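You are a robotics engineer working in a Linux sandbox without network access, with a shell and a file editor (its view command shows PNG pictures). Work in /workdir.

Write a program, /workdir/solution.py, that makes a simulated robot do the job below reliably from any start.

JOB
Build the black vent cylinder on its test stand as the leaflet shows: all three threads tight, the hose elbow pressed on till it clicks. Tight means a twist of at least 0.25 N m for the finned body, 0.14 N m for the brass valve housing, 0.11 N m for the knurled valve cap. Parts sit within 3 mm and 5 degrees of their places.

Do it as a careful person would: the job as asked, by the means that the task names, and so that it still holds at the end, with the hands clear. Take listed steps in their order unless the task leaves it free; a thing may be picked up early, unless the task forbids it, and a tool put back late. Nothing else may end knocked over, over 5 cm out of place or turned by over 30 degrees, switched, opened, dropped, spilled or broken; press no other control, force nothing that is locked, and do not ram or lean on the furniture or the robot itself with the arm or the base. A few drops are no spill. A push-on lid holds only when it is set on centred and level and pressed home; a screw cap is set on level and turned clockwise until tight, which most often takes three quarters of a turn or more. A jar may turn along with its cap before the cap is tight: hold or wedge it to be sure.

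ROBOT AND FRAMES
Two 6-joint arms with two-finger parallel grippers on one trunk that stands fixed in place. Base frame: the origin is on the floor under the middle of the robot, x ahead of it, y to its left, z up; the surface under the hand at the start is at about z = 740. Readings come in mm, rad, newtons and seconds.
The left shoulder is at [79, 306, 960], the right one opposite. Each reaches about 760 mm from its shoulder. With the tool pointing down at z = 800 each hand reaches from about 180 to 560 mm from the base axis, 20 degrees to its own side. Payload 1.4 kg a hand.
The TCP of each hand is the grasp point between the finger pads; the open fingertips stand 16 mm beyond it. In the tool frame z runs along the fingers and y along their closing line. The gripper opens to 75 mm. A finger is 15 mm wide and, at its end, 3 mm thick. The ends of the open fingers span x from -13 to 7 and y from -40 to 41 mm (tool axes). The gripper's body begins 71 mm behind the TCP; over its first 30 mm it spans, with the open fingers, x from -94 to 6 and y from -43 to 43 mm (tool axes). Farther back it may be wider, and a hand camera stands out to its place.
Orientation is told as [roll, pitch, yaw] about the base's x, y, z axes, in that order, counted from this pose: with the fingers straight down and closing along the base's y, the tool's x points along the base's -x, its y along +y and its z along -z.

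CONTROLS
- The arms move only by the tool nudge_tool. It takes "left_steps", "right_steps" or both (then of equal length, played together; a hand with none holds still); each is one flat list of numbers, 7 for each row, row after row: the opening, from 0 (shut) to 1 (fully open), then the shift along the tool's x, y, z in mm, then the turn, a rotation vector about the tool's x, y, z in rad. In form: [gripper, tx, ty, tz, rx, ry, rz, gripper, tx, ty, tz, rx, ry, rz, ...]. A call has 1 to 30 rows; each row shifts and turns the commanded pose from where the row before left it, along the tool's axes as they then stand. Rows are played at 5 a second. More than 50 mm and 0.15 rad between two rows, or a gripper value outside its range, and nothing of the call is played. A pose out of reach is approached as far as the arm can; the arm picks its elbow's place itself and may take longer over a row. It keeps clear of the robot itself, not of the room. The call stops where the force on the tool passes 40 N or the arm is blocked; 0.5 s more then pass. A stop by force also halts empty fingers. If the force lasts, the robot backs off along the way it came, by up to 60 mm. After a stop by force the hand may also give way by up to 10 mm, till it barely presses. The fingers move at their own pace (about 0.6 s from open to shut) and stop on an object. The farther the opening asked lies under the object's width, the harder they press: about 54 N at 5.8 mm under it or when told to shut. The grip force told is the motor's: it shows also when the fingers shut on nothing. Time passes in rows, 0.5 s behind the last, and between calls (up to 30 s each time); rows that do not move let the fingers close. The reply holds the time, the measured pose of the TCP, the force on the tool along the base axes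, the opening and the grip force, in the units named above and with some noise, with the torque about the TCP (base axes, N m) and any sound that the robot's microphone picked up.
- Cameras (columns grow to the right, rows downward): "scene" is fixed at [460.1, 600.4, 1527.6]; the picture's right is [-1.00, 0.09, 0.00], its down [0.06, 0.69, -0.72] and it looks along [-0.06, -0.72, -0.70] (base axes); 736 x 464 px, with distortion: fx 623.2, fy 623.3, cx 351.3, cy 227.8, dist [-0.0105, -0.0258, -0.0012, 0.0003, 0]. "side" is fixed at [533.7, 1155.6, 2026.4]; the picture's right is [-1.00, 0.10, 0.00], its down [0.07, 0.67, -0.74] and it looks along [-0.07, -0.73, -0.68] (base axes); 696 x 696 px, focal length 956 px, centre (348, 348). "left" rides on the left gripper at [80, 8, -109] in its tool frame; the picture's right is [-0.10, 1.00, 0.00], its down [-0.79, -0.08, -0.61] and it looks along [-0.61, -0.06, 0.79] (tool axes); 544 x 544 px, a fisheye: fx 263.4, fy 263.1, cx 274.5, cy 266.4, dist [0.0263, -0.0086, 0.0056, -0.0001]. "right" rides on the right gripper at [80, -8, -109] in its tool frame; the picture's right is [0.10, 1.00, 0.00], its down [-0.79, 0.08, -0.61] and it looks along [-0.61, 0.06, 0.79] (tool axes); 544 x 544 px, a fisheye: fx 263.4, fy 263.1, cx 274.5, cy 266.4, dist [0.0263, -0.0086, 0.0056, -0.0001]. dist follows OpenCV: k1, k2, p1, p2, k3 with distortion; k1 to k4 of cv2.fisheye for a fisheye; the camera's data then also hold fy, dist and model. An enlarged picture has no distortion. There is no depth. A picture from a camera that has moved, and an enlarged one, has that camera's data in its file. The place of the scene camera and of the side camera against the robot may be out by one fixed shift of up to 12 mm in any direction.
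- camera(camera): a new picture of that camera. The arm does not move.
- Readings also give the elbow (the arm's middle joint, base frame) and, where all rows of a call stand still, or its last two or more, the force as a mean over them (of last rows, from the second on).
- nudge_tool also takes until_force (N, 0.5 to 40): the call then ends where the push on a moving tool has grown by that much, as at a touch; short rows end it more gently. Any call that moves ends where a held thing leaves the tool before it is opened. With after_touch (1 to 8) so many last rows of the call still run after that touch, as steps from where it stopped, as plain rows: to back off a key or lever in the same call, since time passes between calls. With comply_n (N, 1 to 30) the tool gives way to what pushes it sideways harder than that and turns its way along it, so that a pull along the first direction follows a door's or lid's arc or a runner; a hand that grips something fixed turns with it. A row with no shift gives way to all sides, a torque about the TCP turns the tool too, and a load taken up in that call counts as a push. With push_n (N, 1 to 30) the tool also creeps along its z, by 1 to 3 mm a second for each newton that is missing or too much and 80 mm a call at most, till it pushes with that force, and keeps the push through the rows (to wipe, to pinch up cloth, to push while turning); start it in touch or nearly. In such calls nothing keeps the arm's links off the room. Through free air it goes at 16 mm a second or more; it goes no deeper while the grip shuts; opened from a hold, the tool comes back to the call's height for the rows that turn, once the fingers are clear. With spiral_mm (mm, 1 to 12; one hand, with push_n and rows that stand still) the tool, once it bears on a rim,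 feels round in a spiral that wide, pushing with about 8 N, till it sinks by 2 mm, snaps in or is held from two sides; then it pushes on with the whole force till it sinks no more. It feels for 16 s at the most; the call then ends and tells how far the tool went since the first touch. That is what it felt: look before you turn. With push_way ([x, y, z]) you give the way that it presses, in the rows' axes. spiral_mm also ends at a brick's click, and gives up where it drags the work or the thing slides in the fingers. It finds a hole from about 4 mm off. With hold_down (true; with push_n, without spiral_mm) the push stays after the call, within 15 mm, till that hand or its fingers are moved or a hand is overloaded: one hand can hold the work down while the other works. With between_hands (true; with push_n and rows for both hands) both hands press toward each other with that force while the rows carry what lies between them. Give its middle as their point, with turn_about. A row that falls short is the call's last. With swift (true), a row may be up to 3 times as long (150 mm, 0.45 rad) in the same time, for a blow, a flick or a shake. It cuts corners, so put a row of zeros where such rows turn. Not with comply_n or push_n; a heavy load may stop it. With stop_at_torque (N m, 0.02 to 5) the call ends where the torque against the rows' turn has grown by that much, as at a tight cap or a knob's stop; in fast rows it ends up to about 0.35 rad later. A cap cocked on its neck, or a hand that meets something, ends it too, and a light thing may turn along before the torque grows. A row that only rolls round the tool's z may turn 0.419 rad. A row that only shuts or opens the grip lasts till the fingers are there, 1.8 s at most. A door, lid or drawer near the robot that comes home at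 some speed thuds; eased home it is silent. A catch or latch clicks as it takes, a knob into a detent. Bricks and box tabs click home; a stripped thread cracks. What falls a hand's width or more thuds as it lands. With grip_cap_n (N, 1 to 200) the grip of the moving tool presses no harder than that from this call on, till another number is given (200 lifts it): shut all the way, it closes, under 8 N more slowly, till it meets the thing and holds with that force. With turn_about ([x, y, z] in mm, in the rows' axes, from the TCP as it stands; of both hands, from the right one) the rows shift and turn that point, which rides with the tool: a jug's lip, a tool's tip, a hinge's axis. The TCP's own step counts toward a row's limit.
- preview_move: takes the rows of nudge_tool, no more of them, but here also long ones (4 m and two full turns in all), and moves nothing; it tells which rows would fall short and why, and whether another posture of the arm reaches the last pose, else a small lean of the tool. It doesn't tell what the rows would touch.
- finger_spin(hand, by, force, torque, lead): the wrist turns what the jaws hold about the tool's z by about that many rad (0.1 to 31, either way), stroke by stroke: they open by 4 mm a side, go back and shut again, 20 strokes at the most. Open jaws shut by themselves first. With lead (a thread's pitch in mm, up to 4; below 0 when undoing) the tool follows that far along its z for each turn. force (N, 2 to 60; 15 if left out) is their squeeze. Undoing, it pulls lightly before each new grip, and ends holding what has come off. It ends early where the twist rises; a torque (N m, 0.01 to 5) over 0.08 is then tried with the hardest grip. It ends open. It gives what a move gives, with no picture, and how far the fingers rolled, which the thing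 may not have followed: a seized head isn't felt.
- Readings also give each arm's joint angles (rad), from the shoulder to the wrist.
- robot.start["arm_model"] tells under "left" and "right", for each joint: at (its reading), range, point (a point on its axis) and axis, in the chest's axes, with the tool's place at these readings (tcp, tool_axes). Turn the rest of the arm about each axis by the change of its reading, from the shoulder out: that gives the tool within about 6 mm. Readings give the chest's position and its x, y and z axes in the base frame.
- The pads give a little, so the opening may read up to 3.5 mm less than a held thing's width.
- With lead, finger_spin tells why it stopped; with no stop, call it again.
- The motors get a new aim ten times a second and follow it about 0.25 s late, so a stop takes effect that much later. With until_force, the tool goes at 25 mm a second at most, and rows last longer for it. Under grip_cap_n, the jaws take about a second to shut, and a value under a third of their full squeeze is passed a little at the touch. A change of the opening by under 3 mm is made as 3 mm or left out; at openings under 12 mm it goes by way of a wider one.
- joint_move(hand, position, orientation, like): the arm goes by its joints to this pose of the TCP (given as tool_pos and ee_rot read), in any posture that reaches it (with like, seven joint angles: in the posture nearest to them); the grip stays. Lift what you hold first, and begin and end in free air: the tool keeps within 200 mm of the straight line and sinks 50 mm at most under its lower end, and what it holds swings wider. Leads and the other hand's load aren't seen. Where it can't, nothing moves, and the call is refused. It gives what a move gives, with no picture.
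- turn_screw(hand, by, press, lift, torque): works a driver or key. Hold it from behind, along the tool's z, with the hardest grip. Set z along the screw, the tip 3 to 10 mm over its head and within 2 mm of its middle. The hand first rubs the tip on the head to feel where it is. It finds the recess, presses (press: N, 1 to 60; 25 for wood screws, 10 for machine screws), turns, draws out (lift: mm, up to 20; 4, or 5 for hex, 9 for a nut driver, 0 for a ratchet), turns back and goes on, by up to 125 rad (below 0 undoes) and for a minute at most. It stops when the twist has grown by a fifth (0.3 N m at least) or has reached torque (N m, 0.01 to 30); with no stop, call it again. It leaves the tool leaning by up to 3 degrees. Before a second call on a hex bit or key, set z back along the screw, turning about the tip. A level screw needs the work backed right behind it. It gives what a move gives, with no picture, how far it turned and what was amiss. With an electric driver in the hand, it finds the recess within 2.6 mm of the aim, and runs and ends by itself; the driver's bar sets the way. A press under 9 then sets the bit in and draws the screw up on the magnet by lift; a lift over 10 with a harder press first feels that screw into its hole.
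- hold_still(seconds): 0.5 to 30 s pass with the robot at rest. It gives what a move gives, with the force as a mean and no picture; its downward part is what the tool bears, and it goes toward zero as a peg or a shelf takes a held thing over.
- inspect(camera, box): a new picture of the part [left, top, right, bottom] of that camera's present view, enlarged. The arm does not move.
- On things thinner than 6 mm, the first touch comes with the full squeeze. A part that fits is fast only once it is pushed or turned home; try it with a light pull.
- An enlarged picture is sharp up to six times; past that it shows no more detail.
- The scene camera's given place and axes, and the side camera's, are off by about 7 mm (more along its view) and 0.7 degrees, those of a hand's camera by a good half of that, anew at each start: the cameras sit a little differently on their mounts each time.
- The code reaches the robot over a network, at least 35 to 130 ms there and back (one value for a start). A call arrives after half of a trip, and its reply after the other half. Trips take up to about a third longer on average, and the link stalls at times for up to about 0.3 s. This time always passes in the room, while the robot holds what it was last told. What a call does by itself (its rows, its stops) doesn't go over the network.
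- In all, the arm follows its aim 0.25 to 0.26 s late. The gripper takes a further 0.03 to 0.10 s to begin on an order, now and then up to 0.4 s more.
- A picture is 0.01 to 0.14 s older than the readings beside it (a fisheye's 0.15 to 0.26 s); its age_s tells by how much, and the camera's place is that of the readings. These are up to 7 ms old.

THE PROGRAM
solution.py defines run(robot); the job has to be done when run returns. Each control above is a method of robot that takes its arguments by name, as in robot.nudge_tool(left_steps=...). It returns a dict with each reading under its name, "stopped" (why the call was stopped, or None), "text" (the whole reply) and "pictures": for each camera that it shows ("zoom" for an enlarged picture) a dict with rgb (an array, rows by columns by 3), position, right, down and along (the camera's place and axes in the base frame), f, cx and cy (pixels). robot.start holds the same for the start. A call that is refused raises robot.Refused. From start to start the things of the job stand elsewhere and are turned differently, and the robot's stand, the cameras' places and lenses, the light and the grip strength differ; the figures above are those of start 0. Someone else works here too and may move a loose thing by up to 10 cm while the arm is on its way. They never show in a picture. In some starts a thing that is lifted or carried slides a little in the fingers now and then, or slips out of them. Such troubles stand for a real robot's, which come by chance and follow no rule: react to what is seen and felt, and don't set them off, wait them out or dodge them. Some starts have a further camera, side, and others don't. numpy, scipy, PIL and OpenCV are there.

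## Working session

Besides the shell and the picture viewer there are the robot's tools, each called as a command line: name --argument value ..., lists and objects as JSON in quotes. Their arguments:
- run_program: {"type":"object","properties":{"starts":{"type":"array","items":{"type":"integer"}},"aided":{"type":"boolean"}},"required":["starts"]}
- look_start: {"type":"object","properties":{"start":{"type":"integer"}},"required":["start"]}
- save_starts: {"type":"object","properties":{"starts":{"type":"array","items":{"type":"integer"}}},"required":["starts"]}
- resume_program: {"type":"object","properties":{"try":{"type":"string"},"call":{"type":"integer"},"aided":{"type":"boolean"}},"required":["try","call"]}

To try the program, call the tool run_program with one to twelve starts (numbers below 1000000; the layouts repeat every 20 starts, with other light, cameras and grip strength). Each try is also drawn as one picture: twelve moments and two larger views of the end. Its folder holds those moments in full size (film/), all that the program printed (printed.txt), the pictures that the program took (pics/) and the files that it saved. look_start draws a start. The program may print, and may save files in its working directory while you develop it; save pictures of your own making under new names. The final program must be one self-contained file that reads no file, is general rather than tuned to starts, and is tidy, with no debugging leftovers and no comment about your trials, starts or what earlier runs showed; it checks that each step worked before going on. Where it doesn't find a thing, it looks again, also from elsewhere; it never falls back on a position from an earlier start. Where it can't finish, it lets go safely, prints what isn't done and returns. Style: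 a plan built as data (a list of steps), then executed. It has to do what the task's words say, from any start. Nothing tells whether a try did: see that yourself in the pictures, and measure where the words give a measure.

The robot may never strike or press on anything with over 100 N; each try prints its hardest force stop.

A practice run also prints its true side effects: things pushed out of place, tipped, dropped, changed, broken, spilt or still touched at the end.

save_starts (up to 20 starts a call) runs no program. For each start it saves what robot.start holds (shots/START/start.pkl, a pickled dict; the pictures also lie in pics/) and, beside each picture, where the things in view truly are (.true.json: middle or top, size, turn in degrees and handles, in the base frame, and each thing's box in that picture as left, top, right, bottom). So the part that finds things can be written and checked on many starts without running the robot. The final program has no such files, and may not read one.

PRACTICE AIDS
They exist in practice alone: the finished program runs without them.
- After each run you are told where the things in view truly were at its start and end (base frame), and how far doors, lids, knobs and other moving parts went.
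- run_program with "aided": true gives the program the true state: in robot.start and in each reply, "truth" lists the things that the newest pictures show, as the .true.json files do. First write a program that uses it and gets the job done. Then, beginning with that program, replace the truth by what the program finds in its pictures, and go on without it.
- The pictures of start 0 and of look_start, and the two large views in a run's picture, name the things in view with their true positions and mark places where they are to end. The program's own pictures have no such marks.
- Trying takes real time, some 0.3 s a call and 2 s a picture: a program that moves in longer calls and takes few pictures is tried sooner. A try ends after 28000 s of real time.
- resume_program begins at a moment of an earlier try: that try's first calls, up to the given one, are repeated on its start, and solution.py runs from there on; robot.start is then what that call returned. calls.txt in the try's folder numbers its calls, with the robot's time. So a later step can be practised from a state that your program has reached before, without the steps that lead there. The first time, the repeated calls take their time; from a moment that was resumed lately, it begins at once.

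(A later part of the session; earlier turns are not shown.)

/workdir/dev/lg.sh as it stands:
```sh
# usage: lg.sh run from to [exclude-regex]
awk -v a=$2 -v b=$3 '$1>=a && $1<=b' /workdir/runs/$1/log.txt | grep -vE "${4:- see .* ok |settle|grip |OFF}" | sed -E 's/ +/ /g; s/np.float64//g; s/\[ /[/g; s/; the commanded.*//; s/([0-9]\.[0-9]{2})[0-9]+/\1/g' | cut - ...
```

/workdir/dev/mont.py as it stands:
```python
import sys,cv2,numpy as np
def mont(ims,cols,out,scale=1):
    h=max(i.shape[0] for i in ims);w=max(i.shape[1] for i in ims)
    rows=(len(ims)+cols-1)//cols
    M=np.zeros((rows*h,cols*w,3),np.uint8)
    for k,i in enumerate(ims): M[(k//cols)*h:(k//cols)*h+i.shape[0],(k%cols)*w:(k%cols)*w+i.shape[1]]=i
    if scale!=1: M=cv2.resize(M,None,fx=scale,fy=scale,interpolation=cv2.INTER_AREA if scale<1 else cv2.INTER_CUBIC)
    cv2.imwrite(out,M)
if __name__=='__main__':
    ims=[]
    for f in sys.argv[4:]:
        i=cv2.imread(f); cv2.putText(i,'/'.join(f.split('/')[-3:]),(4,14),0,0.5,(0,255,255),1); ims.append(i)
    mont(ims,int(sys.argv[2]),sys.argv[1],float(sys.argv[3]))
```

```bash
cd /workdir; grep -n "DROP\|lies" runs/041_start118/log.txt; sh dev/lg.sh 041_start118 320 385 "settle|grip |OFF" | head -90; python - <<'EOF'
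import cv2
im=cv2.imread('/workdir/runs/041_start118/film/11_987s.png');print(im.shape)
EOF
```

```text
256: 319   188 DROP sleeve top [498.1 138.4 830.2]
258: 322   191    lies ([561.0, 61.0, 774.0], [722.0, 826.0])
 322 191 lies ([561.0, 61.0, 774.0], [722.0, 826.0])
 322 191 TROUBLE in mount dev drop
 322 191 >> recover 
 324 197 >> mount sleeve cpu 38
 326 198 see stand left ok q=0.77 sh=1.00 d2=2 w2=0 [1.4 0.3 -0.5 -0.2 0.2 0.2] err [-7.6 -1.7 -0. ]
 327 198 see washer left ok q=0.87 sh=1.00 d2=0 w2=0 [0.3 -0.5 -0. 0.1 -0. -0.1] err [-10.1 -0.7 0. ]
 328 198 see body left ok q=0.52 sh=1.00 d2=1 w2=0 [0.2 0.1 -0.2 0.1 -0.5 0.2] err [-9.1 -1.2 -0. ]
 329 198 see cap right ok q=0.85 sh=1.00 d2=0 w2=0 [-0.3 0.3 -1.1 0.2 -0. -0.1] err [-6.9 -1.4 0. ]
 330 198 see housing right ok q=0.72 sh=1.00 d2=0 w2=0 [-0.3 -0.2 0.1 -0.2 0. 0.2] err [-7.1 -0.6 -0.1]
 331 198 see elbow right ok q=0.72 sh=1.00 d2=0 w2=0 [-0. -0.6 0.5 0.1 -0.3 -0.2] err [-7.4 -1. 0. ]
 332 198 see poppet left ok q=0.70 sh=1.00 d2=0 w2=0 [0.3 -0.2 0. -0. 0. 0.1] err [-8.3 -1.1 0. ]
 333 198 see spring right ok q=0.74 sh=1.00 d2=0 w2=2 [0.7 -0.8 0.7 0.7 -0.1 -0.4] err [-8.1 -1.6 0. ]
 334 198 < suppose sleeve scene [509.1 -329.1 766.8] [1. 0. 0.] 0.00
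 334 198 < suppose sleeve scene [570.3 -328.6 766.8] [-1. 0. 0.] 0.00
 335 198 see sleeve scene NO q=0.46 sh=1.00 d2=3 w2=1 [5. -0.1 8. 0.5 -6.4 -7.7] err [1.5 8.2 -7.2]
 335 198 < suppose sleeve scene [537. 43.8 766.8] [0.7 0.7 0. ] 0.00
 336 198 see sleeve scene NO q=0.34 sh=0.81 d2=0 w2=0 [0.7 0.8 -0.9 -0.7 -0. -0.1] err [-13.9 294.9 -7.2]
 336 198 < suppose sleeve scene [529.1 324.7 766.8] [0.5 0.9 0. ] 0.00
 337 198 see sleeve scene NO q=0.36 sh=1.00 d2=19 w2=8 [6.4 16. -51.6 -4.6 -4.5 0. ] err [91.8 618.9 -7.2]
 337 198 < suppose sleeve scene [618. 670.6 766.8] [1. 0.3 0. ] 0.00
 339 198 see sleeve side NO q=0.58 sh=1.00 d2=6 w2=2 [0.3 3.3 -4.8 8. 4.2 -5.2] err [-7. 18.1 -7.2]
 339 198 < suppose sleeve side [544.7 44.3 766.8] [0.3 1. 0. ] 0.00
 340 198 see sleeve side NO q=0.29 sh=0.78 d2=1 w2=0 [-0.2 -2.3 4.8 -3.9 -0.7 0.3] err [-37.4 296.3 -7.2]
 340 198 < suppose sleeve side [532.9 322.6 766.8] [-0.3 1. 0. ] 0.00
 341 198 see sleeve side NO q=0.53 sh=1.00 d2=5 w2=2 [-1.1 -4.3 -2.4 7.3 3.1 -5.2] err [-9.6 2.9 -7.2]
 341 198 < suppose sleeve side [560.8 98.7 766.8] [-0.3 -1. 0. ] 0.00
 342 198 see sleeve side NO q=0.43 sh=0.60 d2=1 w2=0 [0.6 -0.5 0. -3.5 -2.6 -0.7] err [-295.7 250.4 -7.2]
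 342 198 < suppose sleeve side [265.3 275.4 766.8] [0. 1. 0.] 0.00
 343 198 see sleeve side NO q=0.41 sh=0.64 d2=2 w2=1 [1.3 4.7 -3.9 -0.6 0.8 0.6] err [-393.9 -161.9 -7.2]
 343 198 < suppose sleeve side [192.5 -126.4 766.8] [-0.7 0.7 0. ] 0.00
 345 198 see sleeve left NO q=0.57 sh=0.94 d2=2 w2=1 [5.2 1.1 -5.2 -5.1 -1.2 0.2] err [13.7 -7.8 -7.2]
 345 198 < suppose sleeve left [538.7 53.2 766.8] [1. 0. 0.] 0.00
 345 198 < suppose sleeve left [852.7 -566.3 766.8] [0.5 -0.9 0. ] 0.00
 346 198 see sleeve left NO q=0.41 sh=0.98 d2=2 w2=1 [0.4 4.4 -3.6 -0.3 -5.2 1.8] err [-2.7 -6.7 -7.2]
 346 198 < suppose sleeve left [594.3 54.3 766.8] [-1. 0. 0.] 0.00
 347 198 see sleeve left NO q=0.28 sh=0.75 d2=1 w2=0 [-1.9 -1.9 10.3 0.6 0.9 -0.3] err [-1.1 267.6 -7.2]
 347 198 < suppose sleeve left [523.9 328.6 766.8] [1. 0. 0.] 0.00
 348 198 see sleeve left NO q=0.33 sh=1.00 d2=5 w2=2 [-0.4 6.9 -4.5 3. -1.7 4.4] err [12.5 -28.8 -7.2]
 348 198 < suppose sleeve left [548. 57.7 766.8] [0.7 -0.7 0. ] 0.00
 350 198 see sleeve right NO q=0.41 sh=1.00 d2=3 w2=1 [-2.3 4.8 -1.9 3.8 1.6 -5.2] err [11.8 19.7 -7.2]
 350 198 < suppose sleeve right [547.3 55.3 766.8] [0.7 0.7 0. ] 0.00
 350 198 < suppose sleeve right [866.7 -648.8 766.8] [0.9 -0.5 0. ] 0.00
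 350 198 < suppose sleeve right [805.3 -516.1 766.8] [1. 0. 0.] 0.00
 351 198 see sleeve right NO q=0.33 sh=1.00 d2=2 w2=1 [-6.5 -1.8 -7.2 2.6 2.3 -4.1] err [5.2 15.1 -7.2]
 351 198 < suppose sleeve right [591.6 101.5 766.8] [-0.7 -0.7 0. ] 0.00
 351 198 < suppose sleeve right [873.8 -619.2 766.8] [-0.5 -0.9 0. ] 0.00
 352 198 see sleeve scene NO q=0.25 sh=0.86 d2=22 w2=7 [5.5 2.7 2.1 3. -1. 0.9] err [-64.4 81.1 22. ]
 353 198 see sleeve side NO q=0.18 sh=0.84 d2=20 w2=7 [0. 4.5 3.1 13.4 -1.9 1.6] err [-64.4 81.1 22. ]
 354 198 see sleeve left NO q=0.18 sh=0.78 d2=24 w2=8 [-1.1 -12.2 3.1 -6.4 2.3 5.6] err [-64.4 81.1 22. ]
 355 198 see sleeve right NO q=0.12 sh=1.00 d2=10 w2=3 [-1.9 2. 2.9 4.3 -0.1 -0.5] err [-64.4 81.1 22. ]
 355 198 < suppose_seated sleeve 0.00
 356 198 see sleeve scene NO q=0.45 sh=1.00 d2=7 w2=3 [-1.4 0.3 23.7 1.3 3. 3.7] err [-7.2 1.4 5.8]
 356 198 < suppose sleeve scene [535.8 31.3 779.8] [0.5 0.9 0. ] 0.00
 357 198 see sleeve scene NO q=0.36 sh=1.00 d2=11 w2=4 [3. -1.2 0.7 0.6 3.1 -2.6] err [-12.6 -5.3 15. ]
 357 198 < suppose sleeve scene [548.4 55.7 753. ] [0. 0. 1.] 0.00
 358 198 see sleeve scene NO q=0.39 sh=1.00 d2=24 w2=12 [-13.9 -6.2 -41.2 -2.9 -6. -2.1] err [101.3 -275.8 4.8]
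 358 198 < suppose sleeve scene [626.3 -214.8 778.8] [1. 0. 0.] 0.00
 359 198 see sleeve scene NO q=0.51 sh=0.48 d2=15 w2=5 [5.4 4.4 -0.8 -13.3 11.4 1.5] err [-13.4 -122.3 4.8]
 359 198 < suppose sleeve scene [547.6 -97.3 778.8] [0. 1. 0.] 0.00
 360 198 see sleeve scene NO q=0.25 sh=1.00 d2=2 w2=1 [0.2 -4.2 11.4 -2. 0.4 -3.5] err [-63. 190.4 48.8]
 360 198 < suppose sleeve scene [507.3 216.6 822.8] [-0.3 1. 0. ] 0.00
 361 198 see sleeve side NO q=0.58 sh=1.00 d2=7 w2=2 [0.8 2.8 7.4 8.4 4.6 -5.2] err [-3.3 7.7 5.8]
 361 198 < suppose sleeve side [548.4 33.9 779.8] [0.3 1. 0. ] 0.00
 362 198 see sleeve side NO q=0.53 sh=1.00 d2=6 w2=2 [1.6 -4.7 11.7 7.4 3.2 -5.2] err [-7.6 -8.1 5.8]
 362 198 < suppose sleeve side [562.7 87.6 779.8] [-0.3 -1. 0. ] 0.00
 363 198 see sleeve side NO q=0.24 sh=1.00 d2=1 w2=0 [2.8 -2.5 10.3 -0.2 -0.1 -0.3] err [-4.3 194.6 48.8]
 363 198 < suppose sleeve side [587.9 237.6 822.8] [-0.9 0.5 0. ] 0.00
 364 198 see sleeve side NO q=0.29 sh=1.00 d2=7 w2=4 [3.2 1.7 -6.1 -1.9 2.5 -2.1] err [-3.9 169.3 58. ]
 364 198 < suppose sleeve side [557.1 230.3 796. ] [0. 0. 1.] 0.00
 365 198 see sleeve side NO q=0.26 sh=1.00 d2=6 w2=3 [2.1 -1.1 -9.6 6.7 -10.9 -3.7] err [7.2 -38.3 48.8]
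 365 198 < suppose sleeve side [599.4 4.7 822.8] [-0.9 0.5 0. ] 0.00
 366 198 see sleeve left NO q=0.57 sh=0.94 d2=4 w2=1 [-6.2 -6.3 9.9 -6. -0.4 -0. ] err [1.5 2.8 5.8]
 366 198 < suppose sleeve left [526.5 63.8 779.8] [1. 0. 0.] 0.00
 367 198 see sleeve left NO q=0.41 sh=0.98 d2=2 w2=1 [-6.2 -1.2 6.1 -4.8 -1.4 0.3] err [-11.6 2.4 5.8]
 367 198 < suppose sleeve left [585.4 63.4 779.8] [-1. 0. 0.] 0.00
 368 198 see sleeve left NO q=0.34 sh=1.00 d2=2 w2=1 [-1. 1.6 0.9 2.9 -3.3 5. ] err [-2.6 -15.9 5.8]
 368 198 < suppose sleeve left [532.9 70.6 779.8] [0.7 -0.7 0. ] 0.00
 369 198 see sleeve left NO q=0.41 sh=1.00 d2=5 w2=2 [13.1 7. -15.2 3.2 -5.9 2.5] err [-80.3 31.4 48.8]
 369 198 < suppose sleeve left [444.7 92.4 822.8] [1. 0. 0.] 0.00
 370 198 see sleeve left NO q=0.37 sh=1.00 d2=4 w2=1 [-7.6 -7. 7.8 4.1 -3.9 1.7] err [-47.5 -89.7 4.8]
 370 198 < suppose sleeve left [477.5 -28.7 778.8] [1. 0. 0.] 0.00
 371 198 see sleeve right NO q=0.42 sh=1.00 d2=1 w2=0 [-3.9 -0.2 -0.4 -2.5 5.1 0.8] err [-6.9 1.7 5.8]
 371 198 < suppose sleeve right [528.7 37.3 779.8] [0.7 0.7 0. ] 0.00
 372 198 see sleeve right NO q=0.32 sh=1.00 d2=1 w2=0 [-5.7 -2. -7.5 -0.7 4.1 -0.9] err [-10. -0.5 5.8]
 372 198 < suppose sleeve right [576.4 86. 779.8] [-0.7 -0.7 0. ] 0.00
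 373 198 see sleeve right NO q=0.36 sh=1.00 d2=11 w2=4 [-16.5 8.2 -13.9 -6.5 -12.2 -1.1] err [-66.9 -37. 48.8]
 373 198 < suppose sleeve right [525.3 6. 822.8] [-0.9 0.5 0. ] 0.00
 374 198 see sleeve right NO q=0.27 sh=1.00 d2=1 w2=0 [5.1 -0.3 2.4 0.7 -5.8 4.6] err [-142.3 12. 48.8]
 374 198 < suppose sleeve right [428.1 38.2 822.8] [-0.3 1. 0. ] 0.00
 375 198 see sleeve right NO q=0.32 sh=0.93 d2=2 w2=1 [5.3 -0.8 8.1 -4.3 -3.7 1.2] err [-51.8 -142.6 4.8]
(400, 640, 3)
```

View /workdir/runs/041_start118/film/11_987s.png

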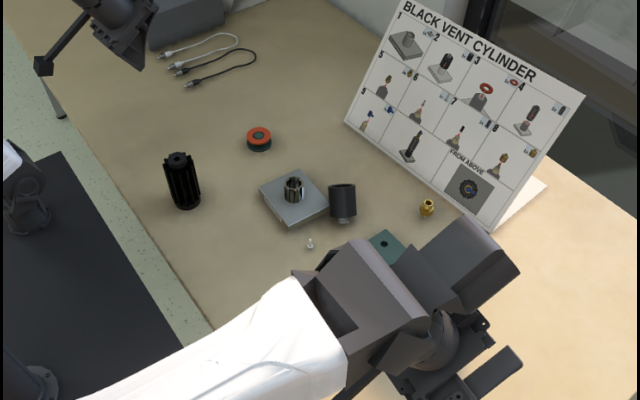

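```bash
cd /workdir; python dev/mont.py tmp/a.png 4 1.3 runs/041_start47/s1249* runs/041_start47/s1258* runs/041_start47/s1259* runs/041_start47/s1260* runs/041_start47/s1261* runs/041_start47/s1271* runs/041_start47/s1275* runs/041_start47/s1278*
```

```text
(no output)
```

View /workdir/tmp/a.png

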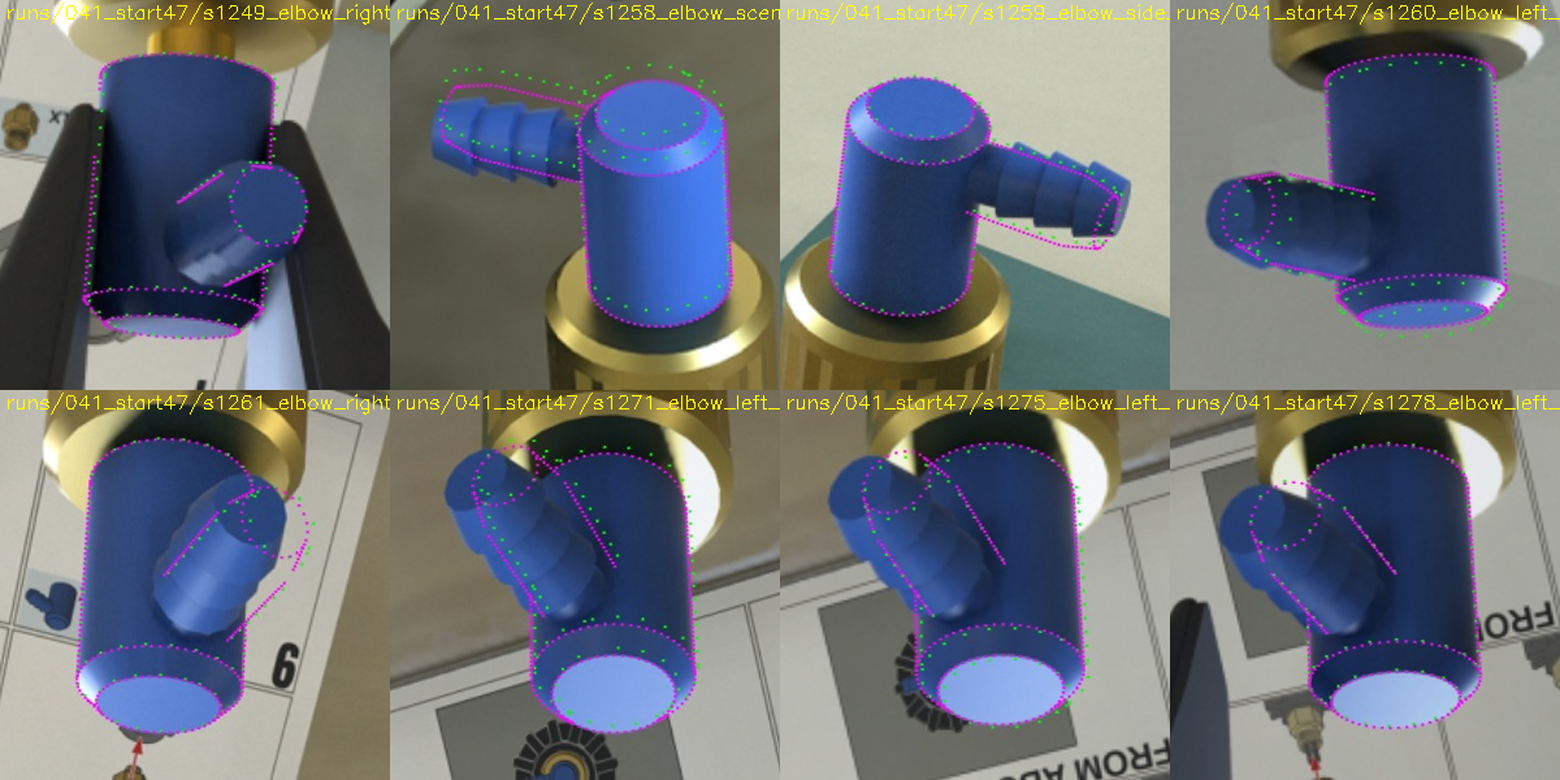

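```bash
cd /workdir; grep -n "DROP\|lies\|TROUBLE" runs/041_start105/log.txt | cut -c1-150; 
```

```text
432: 537   456 DROP housing travel [519.9 181.6 825.2]
435: 540   458    lies ([506.0, 49.0, 752.0], [740.0, 764.0])
436: 540   458 TROUBLE in mount dev drop
680: 875   812 DROP poppet travel [449.6  63.7 861.9]
683: 878   814    lies ([491.0, 15.0, 744.0], [735.0, 753.0])
684: 878   814 TROUBLE in mount dev drop
813:1071   988 DROP spring travel [502.9 -23.2 965.8]
816:1074   991    lies ([504.0, -24.0, 751.0], [740.0, 763.0])
817:1074   991 TROUBLE in mount dev drop
851:1124  1028 TROUBLE in close_on the fingers missed the spring
852:1124  1028 TROUBLE in pick the fingers missed the spring
853:1124  1028 TROUBLE in mount the fingers missed the spring
990:1302  1116 TROUBLE in close_on the fingers missed the spring
991:1302  1116 TROUBLE in pick the fingers missed the spring
992:1302  1116 TROUBLE in mount the fingers missed the spring
1027:1356  1155 TROUBLE in close_on the fingers missed the spring
1028:1356  1155 TROUBLE in pick the fingers missed the spring
1029:1356  1155 TROUBLE in mount the fingers missed the spring
1224:1611  1316 DROP cap travel [479.1  31.6 924.9]
1227:1614  1319    lies ([273.0, 25.0, 753.0], [737.0, 769.0])
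1228:1614  1319 TROUBLE in mount dev drop
1417:1872  1596 DROP elbow top [ 363.1  143.  1032.4]
1419:1875  1599    lies ([369.0, 153.0, 1004.0], [993.0, 1016.0])
1420:1875  1599 TROUBLE in mount dev drop
```

```bash
cd /workdir; sh dev/lg.sh 041_start105 1074 1125 "OFF"; echo ...; sh dev/lg.sh 041_start105 1125 1440 "OFF|suppose.* 0.00$| NO |see [a-r]|see st" | head -80; python dev/mont.py tmp/a.png 5 1 $(ls runs/041_start105/s1*_spring_*_ok.jpg | awk -F'/s' '{n=substr($NF,1,4)+0; if (n>1074 && n<1440) print}' | head -25)
```

```text
1074 991 lies ([504.0, -24.0, 751.0], [740.0, 763.0])
1074 991 TROUBLE in mount dev drop
1074 991 >> recover 
1076 998 >> mount spring cpu 86
1078 999 see stand left ok q=0.77 sh=0.51 d2=3 w2=3 [1.2 0.4 -0.9 0.3 0.7 1. ] err [-2. -1.4 -0. ]
1079 999 see cap right ok q=0.80 sh=1.00 d2=0 w2=0 [-0. 0. -1.1 0.2 -0.1 -0.3] err [-1.9 -0.9 0. ]
1080 999 see elbow right ok q=0.73 sh=1.00 d2=0 w2=0 [0.4 -0.5 0.9 0.1 0.1 -0.1] err [-2. -1.3 -0. ]
1097 999 see spring scene ok q=0.87 sh=1.00 d2=0 w2=0 [0.3 -1.4 -6. 0.1 0.1 -0.1] err [-0.6 -1.2 1.7]
1098 999 see spring side NO q=0.29 sh=1.00 d2=0 w2=0 [-1. 2.5 1.1 0.2 0.2 -0.2] err [-0.6 -1.2 1.7]
1099 999 see spring right ok q=0.62 sh=1.00 d2=1 w2=1 [0.2 -3.3 -0.4 0.7 -0.3 -1. ] err [-2.1 -1.3 -0.9]
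1099 999 < suppose spring scene [502.4 -25.2 740. ] [0. 0. 1.] 0.76
1100 999 see spring scene ok q=0.49 sh=1.00 d2=2 w2=1 [-4.5 -1.4 -8. -7.4 3.6 4.5] err [-92.5 573.2 -6. ]
1101 999 see spring side ok q=0.53 sh=1.00 d2=1 w2=1 [-4.1 2.7 0.8 -1.9 -4.9 -0.2] err [-95.4 576.4 -10.2]
1102 999 see spring left NO q=0.44 sh=1.00 d2=2 w2=1 [-1.4 -0.3 -2.1 -0.6 -0.3 -0.2] err [-95.4 576.4 -10.2]
1102 999 < suppose spring scene [400.8 549.6 744.9] [1. 0. 0.] 0.53
1103 999 see spring scene ok q=0.46 sh=1.00 d2=1 w2=0 [0.1 -0.9 0.5 3. -4. -4.1] err [-92.2 572.4 -5.7]
1104 999 see spring side ok q=0.54 sh=1.00 d2=2 w2=1 [4.6 -2.9 -3.5 -0.5 -0.2 1.3] err [-89.4 569.6 -1.5]
1105 999 see spring left ok q=0.58 sh=1.00 d2=1 w2=1 [-0.2 0.5 0.2 2.2 -0.2 -1.3] err [-89.2 569.4 -1.1]
1105 999 < suppose spring scene [423.8 549.6 744.9] [-1. 0. 0.] 0.81
1106 999 see spring scene NO q=0.45 sh=1.00 d2=13 w2=4 [-11.9 1.7 -11.8 -1.7 1. 1.1] err [-92.2 629.9 -6.6]
1106 999 < suppose spring scene [400.3 605.9 744.9] [1. 0. 0.] 0.00
1107 999 see spring scene NO q=0.43 sh=1.00 d2=1 w2=0 [0.2 -0.9 0.8 -3.6 0.1 -0.1] err [-92.2 629.9 -6.6]
1107 999 < suppose spring scene [423.3 605.9 744.9] [-1. 0. 0.] 0.00
1107 999 FIND spring True [426.3 546.1 750. ] [-1. -0.1 0. ] err [-89.2 569.4 -1.1] cpu 9.2
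1107 999 >> close_on ('left', 'spring', 'lean 1.13 r 435 w 10')
1111 1017 see spring left ok q=0.49 sh=1.00 d2=2 w2=1 [1. -0.9 -1. -1.7 -0.8 1.8] err [-89.6 570.1 -1.8]
1113 1020 settle left 2 [1.6 -0.1 0.4 0. -0.2 -0.2]
1115 1021 see spring left NO q=0.45 sh=1.00 d2=1 w2=1 [-0.7 -0.5 2.4 0.3 0.1 -0.1] err [-89.6 570.1 -1.8]
1116 1021 see spring scene NO q=0.39 sh=0.87 d2=2 w2=2 [-0.3 -0.2 1.7 0.9 2.3 -0.7] err [-89.6 570.1 -1.8]
1117 1021 see spring side ok q=0.53 sh=0.70 d2=28 w2=6 [2.6 3. 2.2 -0.4 1.1 -1.2] err [-89.2 569.3 -2.1]
1118 1021 see spring left ok q=0.46 sh=1.00 d2=4 w2=2 [-0.7 -0.8 0.8 -1. -0.6 2.1] err [-89.4 569.3 -2.4]
1119 1023 settle left 1 [0.1 -0.5 -1.4 -0.3 -0.2 -0. ]
1121 1024 see spring left ok q=0.46 sh=1.00 d2=23 w2=6 [5.1 -1. -0.3 0.2 0.2 0.2] err [-89.2 571. -2.8]
1123 1026 settle left 2 [0.3 -0.6 -0.3 0. 0.1 -0.1]
1124 1028 grip left 12.9
1124 1028 TROUBLE in close_on the fingers missed the spring
1124 1028 TROUBLE in pick the fingers missed the spring
1124 1028 TROUBLE in mount the fingers missed the spring
1124 1028 >> recover 
...
1129 1038 >> mount spring cpu 98
1150 1039 see spring scene ok q=0.87 sh=1.00 d2=0 w2=0 [0.7 -0.9 -5.7 0. 0.1 -0. ] err [-0.9 -1.5 1.7]
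1152 1039 see spring right ok q=0.59 sh=1.00 d2=1 w2=1 [-0.2 -2.5 -0.7 0.5 -0.3 -0.8] err [-2.1 -1.6 -0.5]
1152 1039 < suppose spring scene [501.8 -25.8 740. ] [0. 0. 1.] 0.75
1153 1039 see spring scene ok q=0.51 sh=1.00 d2=2 w2=1 [3. 0.4 9.1 3.2 -3.4 -3.4] err [-92.4 576. -8.2]
1154 1039 see spring side ok q=0.49 sh=1.00 d2=2 w2=1 [-3.3 1.1 0.2 -0.2 -0.1 -0.3] err [-94.3 578.2 -10.5]
1155 1039 see spring left ok q=0.47 sh=1.00 d2=4 w2=2 [-1.9 -0.2 -1.2 -2.7 -1.9 3.3] err [-94.5 577.5 -10.8]
1155 1039 < suppose spring scene [401.6 551.5 744.9] [1. 0. 0.] 0.75
1176 1039 see spring side ok q=0.59 sh=1.00 d2=0 w2=2 [-4.7 -4.2 -14. 1.7 0.1 -1.9] err [-89.8 -539.6 -5.1]
1178 1039 see spring side ok q=0.60 sh=1.00 d2=1 w2=3 [-6.1 -5.9 -17.7 1.5 -0. -1.8] err [-90. -540. -5.]
1181 1039 see spring side ok q=0.59 sh=1.00 d2=5 w2=4 [-5.4 -4.5 -16. 1.5 -1.6 1.6] err [-96.3 -539.9 1.1]
1202 1039 see spring left ok q=0.54 sh=1.00 d2=21 w2=6 [-5.1 6.8 -0.2 7.1 6.6 -3. ] err [-85.6 572. -2.7]
1203 1039 see spring scene ok q=0.48 sh=1.00 d2=1 w2=0 [-1.5 -2.6 0.6 0.3 0.4 0.4] err [-87.3 570.1 -0.2]
1204 1039 see spring side ok q=0.54 sh=1.00 d2=0 w2=0 [0.4 0.2 0. -0.1 0.2 0.3] err [-87.2 570. -0.2]
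1204 1039 < suppose spring left [426.6 552.5 744.9] [-1. 0. 0.] 0.80
1220 1039 see spring right ok q=0.66 sh=1.00 d2=2 w2=1 [8. -3.4 8.4 0.9 -0.5 -0.7] err [8. 9.2 -11. ]
1223 1039 see spring right ok q=0.64 sh=1.00 d2=7 w2=3 [-4.5 4.5 -7. -8.4 2.4 8.2] err [-2.4 -1. -1. ]
1226 1039 see spring right ok q=0.67 sh=1.00 d2=1 w2=0 [-2.2 -1.4 7.4 0.1 -2.9 -0.8] err [146.5 -566.9 -9. ]
1227 1039 see spring right ok q=0.69 sh=1.00 d2=2 w2=1 [-1.4 -1.3 7.4 -0. 0.5 0.2] err [146.7 -566.6 -9.1]
1228 1039 see spring right ok q=0.64 sh=1.00 d2=0 w2=0 [-0.6 -0.1 -0.8 0.5 -0.1 -0.2] err [-3.6 -2.1 0.6]
1229 1039 see spring scene ok q=0.85 sh=1.00 d2=1 w2=1 [0.7 1.8 -0.9 -0.7 -0. 0. ] err [-2.3 -1.4 -0.7]
1230 1039 < suppose spring right [501.3 -25.3 740. ] [0. 0. 1.] 0.77
1237 1039 see spring scene ok q=0.64 sh=1.00 d2=1 w2=1 [-1.3 -0.5 -7.9 4. 0.9 -0.4] err [-28.3 155.8 237.8]
1240 1039 see spring scene ok q=0.62 sh=1.00 d2=1 w2=1 [0.1 -1.7 -1.4 5.3 1.2 -0.5] err [-30.7 156.5 235.2]
1243 1039 see spring scene ok q=0.72 sh=1.00 d2=3 w2=1 [0.9 -1.9 7.9 -0.2 -0.1 0.1] err [-24.8 155.1 239. ]
1246 1039 see spring scene ok q=0.58 sh=1.00 d2=15 w2=7 [-7.3 -6.2 -19.8 -0.1 5.5 3.6] err [-78.7 204.2 10.2]
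1247 1039 see spring left ok q=0.68 sh=0.40 d2=5 w2=1 [1.8 -12.8 -3.2 -0.2 -0.4 1.7] err [-85.7 206.4 0. ]
1249 1039 see spring scene ok q=0.61 sh=1.00 d2=7 w2=4 [-1. -4. -19. -0. -1. 4.3] err [-78.5 206.6 11.9]
1250 1039 see spring left ok q=0.66 sh=0.42 d2=8 w2=2 [0.8 -12.1 -3.8 -0.1 -1.1 4.6] err [-86. 208.7 1.3]
1256 1039 see spring side ok q=0.46 sh=1.00 d2=0 w2=0 [0.1 0.6 -7.9 0.6 0.7 0.8] err [-200.9 83.3 234.8]
1258 1039 see spring side ok q=0.50 sh=1.00 d2=1 w2=2 [-0.1 0.5 -20.7 0.1 -0.1 0.1] err [-206.4 78.3 242.5]
1265 1039 see spring left ok q=0.47 sh=1.00 d2=2 w2=2 [0.6 3.3 -1.4 -4.3 0.7 -5. ] err [-217. 258.7 236.6]
1269 1039 see spring left ok q=0.58 sh=1.00 d2=9 w2=3 [3.6 1.3 2.3 -0.8 -0.4 -1.3] err [-237.5 266.8 242. ]
1277 1039 see spring right ok q=0.65 sh=1.00 d2=4 w2=3 [11.9 -9.4 15.5 1. -0.4 -1.2] err [-5.1 -3.3 3.1]
1278 1039 see spring scene ok q=0.88 sh=1.00 d2=3 w2=1 [2.1 4.5 -1.3 -1.2 0.2 -0.1] err [-1.9 -1.3 0.1]
1279 1039 < suppose spring right [491.8 -34.4 752. ] [0. 0. 1.] 0.78
1280 1039 see spring right ok q=0.46 sh=1.00 d2=7 w2=2 [3.2 -0.6 -2.1 -0. 0.3 0. ] err [-123.1 -157.4 6.2]
1283 1039 see spring right ok q=0.50 sh=1.00 d2=7 w2=2 [2.2 0.3 -3.3 0.1 -3. -2.8] err [-123. -157.3 6. ]
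1286 1039 see spring right ok q=0.54 sh=1.00 d2=8 w2=3 [-18.6 9.7 -15.5 3.9 -0.4 0. ] err [-117.9 86.2 14.9]
1288 1039 see spring side ok q=0.67 sh=1.00 d2=19 w2=9 [-10.7 -1.9 29.4 1.1 5.8 -0.8] err [-114.7 95.7 8.3]
1288 1039 < suppose spring right [380.9 73.4 757.9] [1. 0. 0.] 0.62
1289 1039 FIND spring True [428.2 547.5 749.9] [-1. -0.1 0.1] err [-87.2 570. -0.2] cpu 50.7
1289 1039 >> close_on ('left', 'spring', 'lean 1.05 r 437 w 10')
1293 1107 see spring left ok q=0.48 sh=1.00 d2=5 w2=2 [1.6 -0.2 -1.7 -1.9 -1.5 2.7] err [-87.5 571. -0.8]
1294 1108 settle left 1 [1.5 -0.9 -1.9 -0.3 -0.1 -0.6]
1296 1109 see spring left ok q=0.50 sh=1.00 d2=12 w2=3 [-0. -2.3 0.3 -1.5 -0.9 0.3] err [-88.2 571.2 -1.7]
1298 1111 settle left 2 [1.5 0.3 1. 0.2 -0.1 -0.1]
1300 1112 see spring left ok q=0.48 sh=1.00 d2=1 w2=1 [0.7 -0.6 1.3 0.3 0.4 -0.7] err [-88.2 571.4 -1.9]
1301 1114 settle left 1 [0.5 0.4 0.1 -0. 0.3 0.2]
1302 1116 grip left 12.9
1302 1116 TROUBLE in close_on the fingers missed the spring
1302 1116 TROUBLE in pick the fingers missed the spring
1302 1116 TROUBLE in mount the fingers missed the spring
1302 1116 >> recover 
1307 1125 >> mount spring cpu 150
1328 1126 see spring scene ok q=0.85 sh=1.00 d2=0 w2=0 [0.7 -1. -5.7 0.3 0.1 -0.1] err [-1. -1.5 1.4]
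1330 1126 see spring right ok q=0.64 sh=1.00 d2=0 w2=0 [-0. -1.7 -0.4 0.2 -0.1 -0.4] err [-1.9 -1.6 -0. ]
1330 1126 < suppose spring scene [501.8 -25.8 740. ] [0. 0. 1.] 0.76
1331 1126 see spring scene ok q=0.50 sh=1.00 d2=3 w2=1 [4.2 0. 11.5 -0.2 -1.3 -1.5] err [-92.3 573.7 -8.2]
1332 1126 see spring side ok q=0.47 sh=1.00 d2=3 w2=1 [-3.5 1.2 0.5 -0.3 -1.1 -0.8] err [-94.4 576.1 -10.7]
1333 1126 < suppose spring scene [402.4 549. 744.9] [1. 0. 0.] 0.50
1334 1126 see spring scene ok q=0.50 sh=1.00 d2=2 w2=2 [5.7 0.8 11.5 5.9 -5.3 -4.9] err [-91.7 573. -7.7]
1335 1126 see spring side ok q=0.51 sh=1.00 d2=4 w2=2 [6.3 -4.3 -3.7 -1.9 -1.9 2.5] err [-87.6 568.9 -1.6]
1336 1126 see spring left ok q=0.56 sh=1.00 d2=5 w2=2 [-0.9 1. 0.8 3.7 4.4 0. ] err [-86.9 567.7 -0.5]
1336 1126 < suppose spring scene [425.4 549. 744.9] [-1. 0. 0.] 0.81
1337 1126 see spring scene ok q=0.60 sh=1.00 d2=3 w2=2 [-0.1 -0.2 -6.2 -9.3 -3.5 -5.5] err [-2.6 -1.6 -6.3]
1340 1126 see spring scene ok q=0.59 sh=1.00 d2=4 w2=2 [2.2 -2.8 -8.1 -8.7 -3.1 -4.9] err [-2.9 -2.3 -7.6]
1342 1126 FIND spring True [428.5 545. 749.8] [-1. -0.1 0.1] err [-86.9 567.7 -0.5] cpu 9.5
1342 1126 >> close_on ('left', 'spring', 'lean 1.06 r 436 w 10')
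1346 1145 see spring left ok q=0.52 sh=1.00 d2=4 w2=2 [1.4 -1.2 -2.6 -1.4 -1.2 1.7] err [-87.5 568.7 -1.5]
1347 1147 settle left 1 [1.1 -0.1 -1.7 -0.2 -0.1 -0.3]
1349 1148 see spring left ok q=0.51 sh=1.00 d2=1 w2=1 [1.1 -0.8 1.1 -0.4 -0.1 0. ] err [-87.4 569.2 -1.9]
1350 1149 settle left 1 [1.6 0.6 -1.4 -0.2 -0.1 -0.4]
1352 1150 see spring left ok q=0.50 sh=1.00 d2=2 w2=2 [0. -0.6 2.7 0.9 0.2 0.1] err [-87.3 569.3 -2.1]
1355 1153 settle left 3 [-0.1 -0.3 0. -0. 0.1 -0.1]
1356 1155 grip left 12.9
1356 1155 TROUBLE in close_on the fingers missed the spring
1356 1155 TROUBLE in pick the fingers missed the spring
1356 1155 TROUBLE in mount the fingers missed the spring
1356 1155 >> recover 
```

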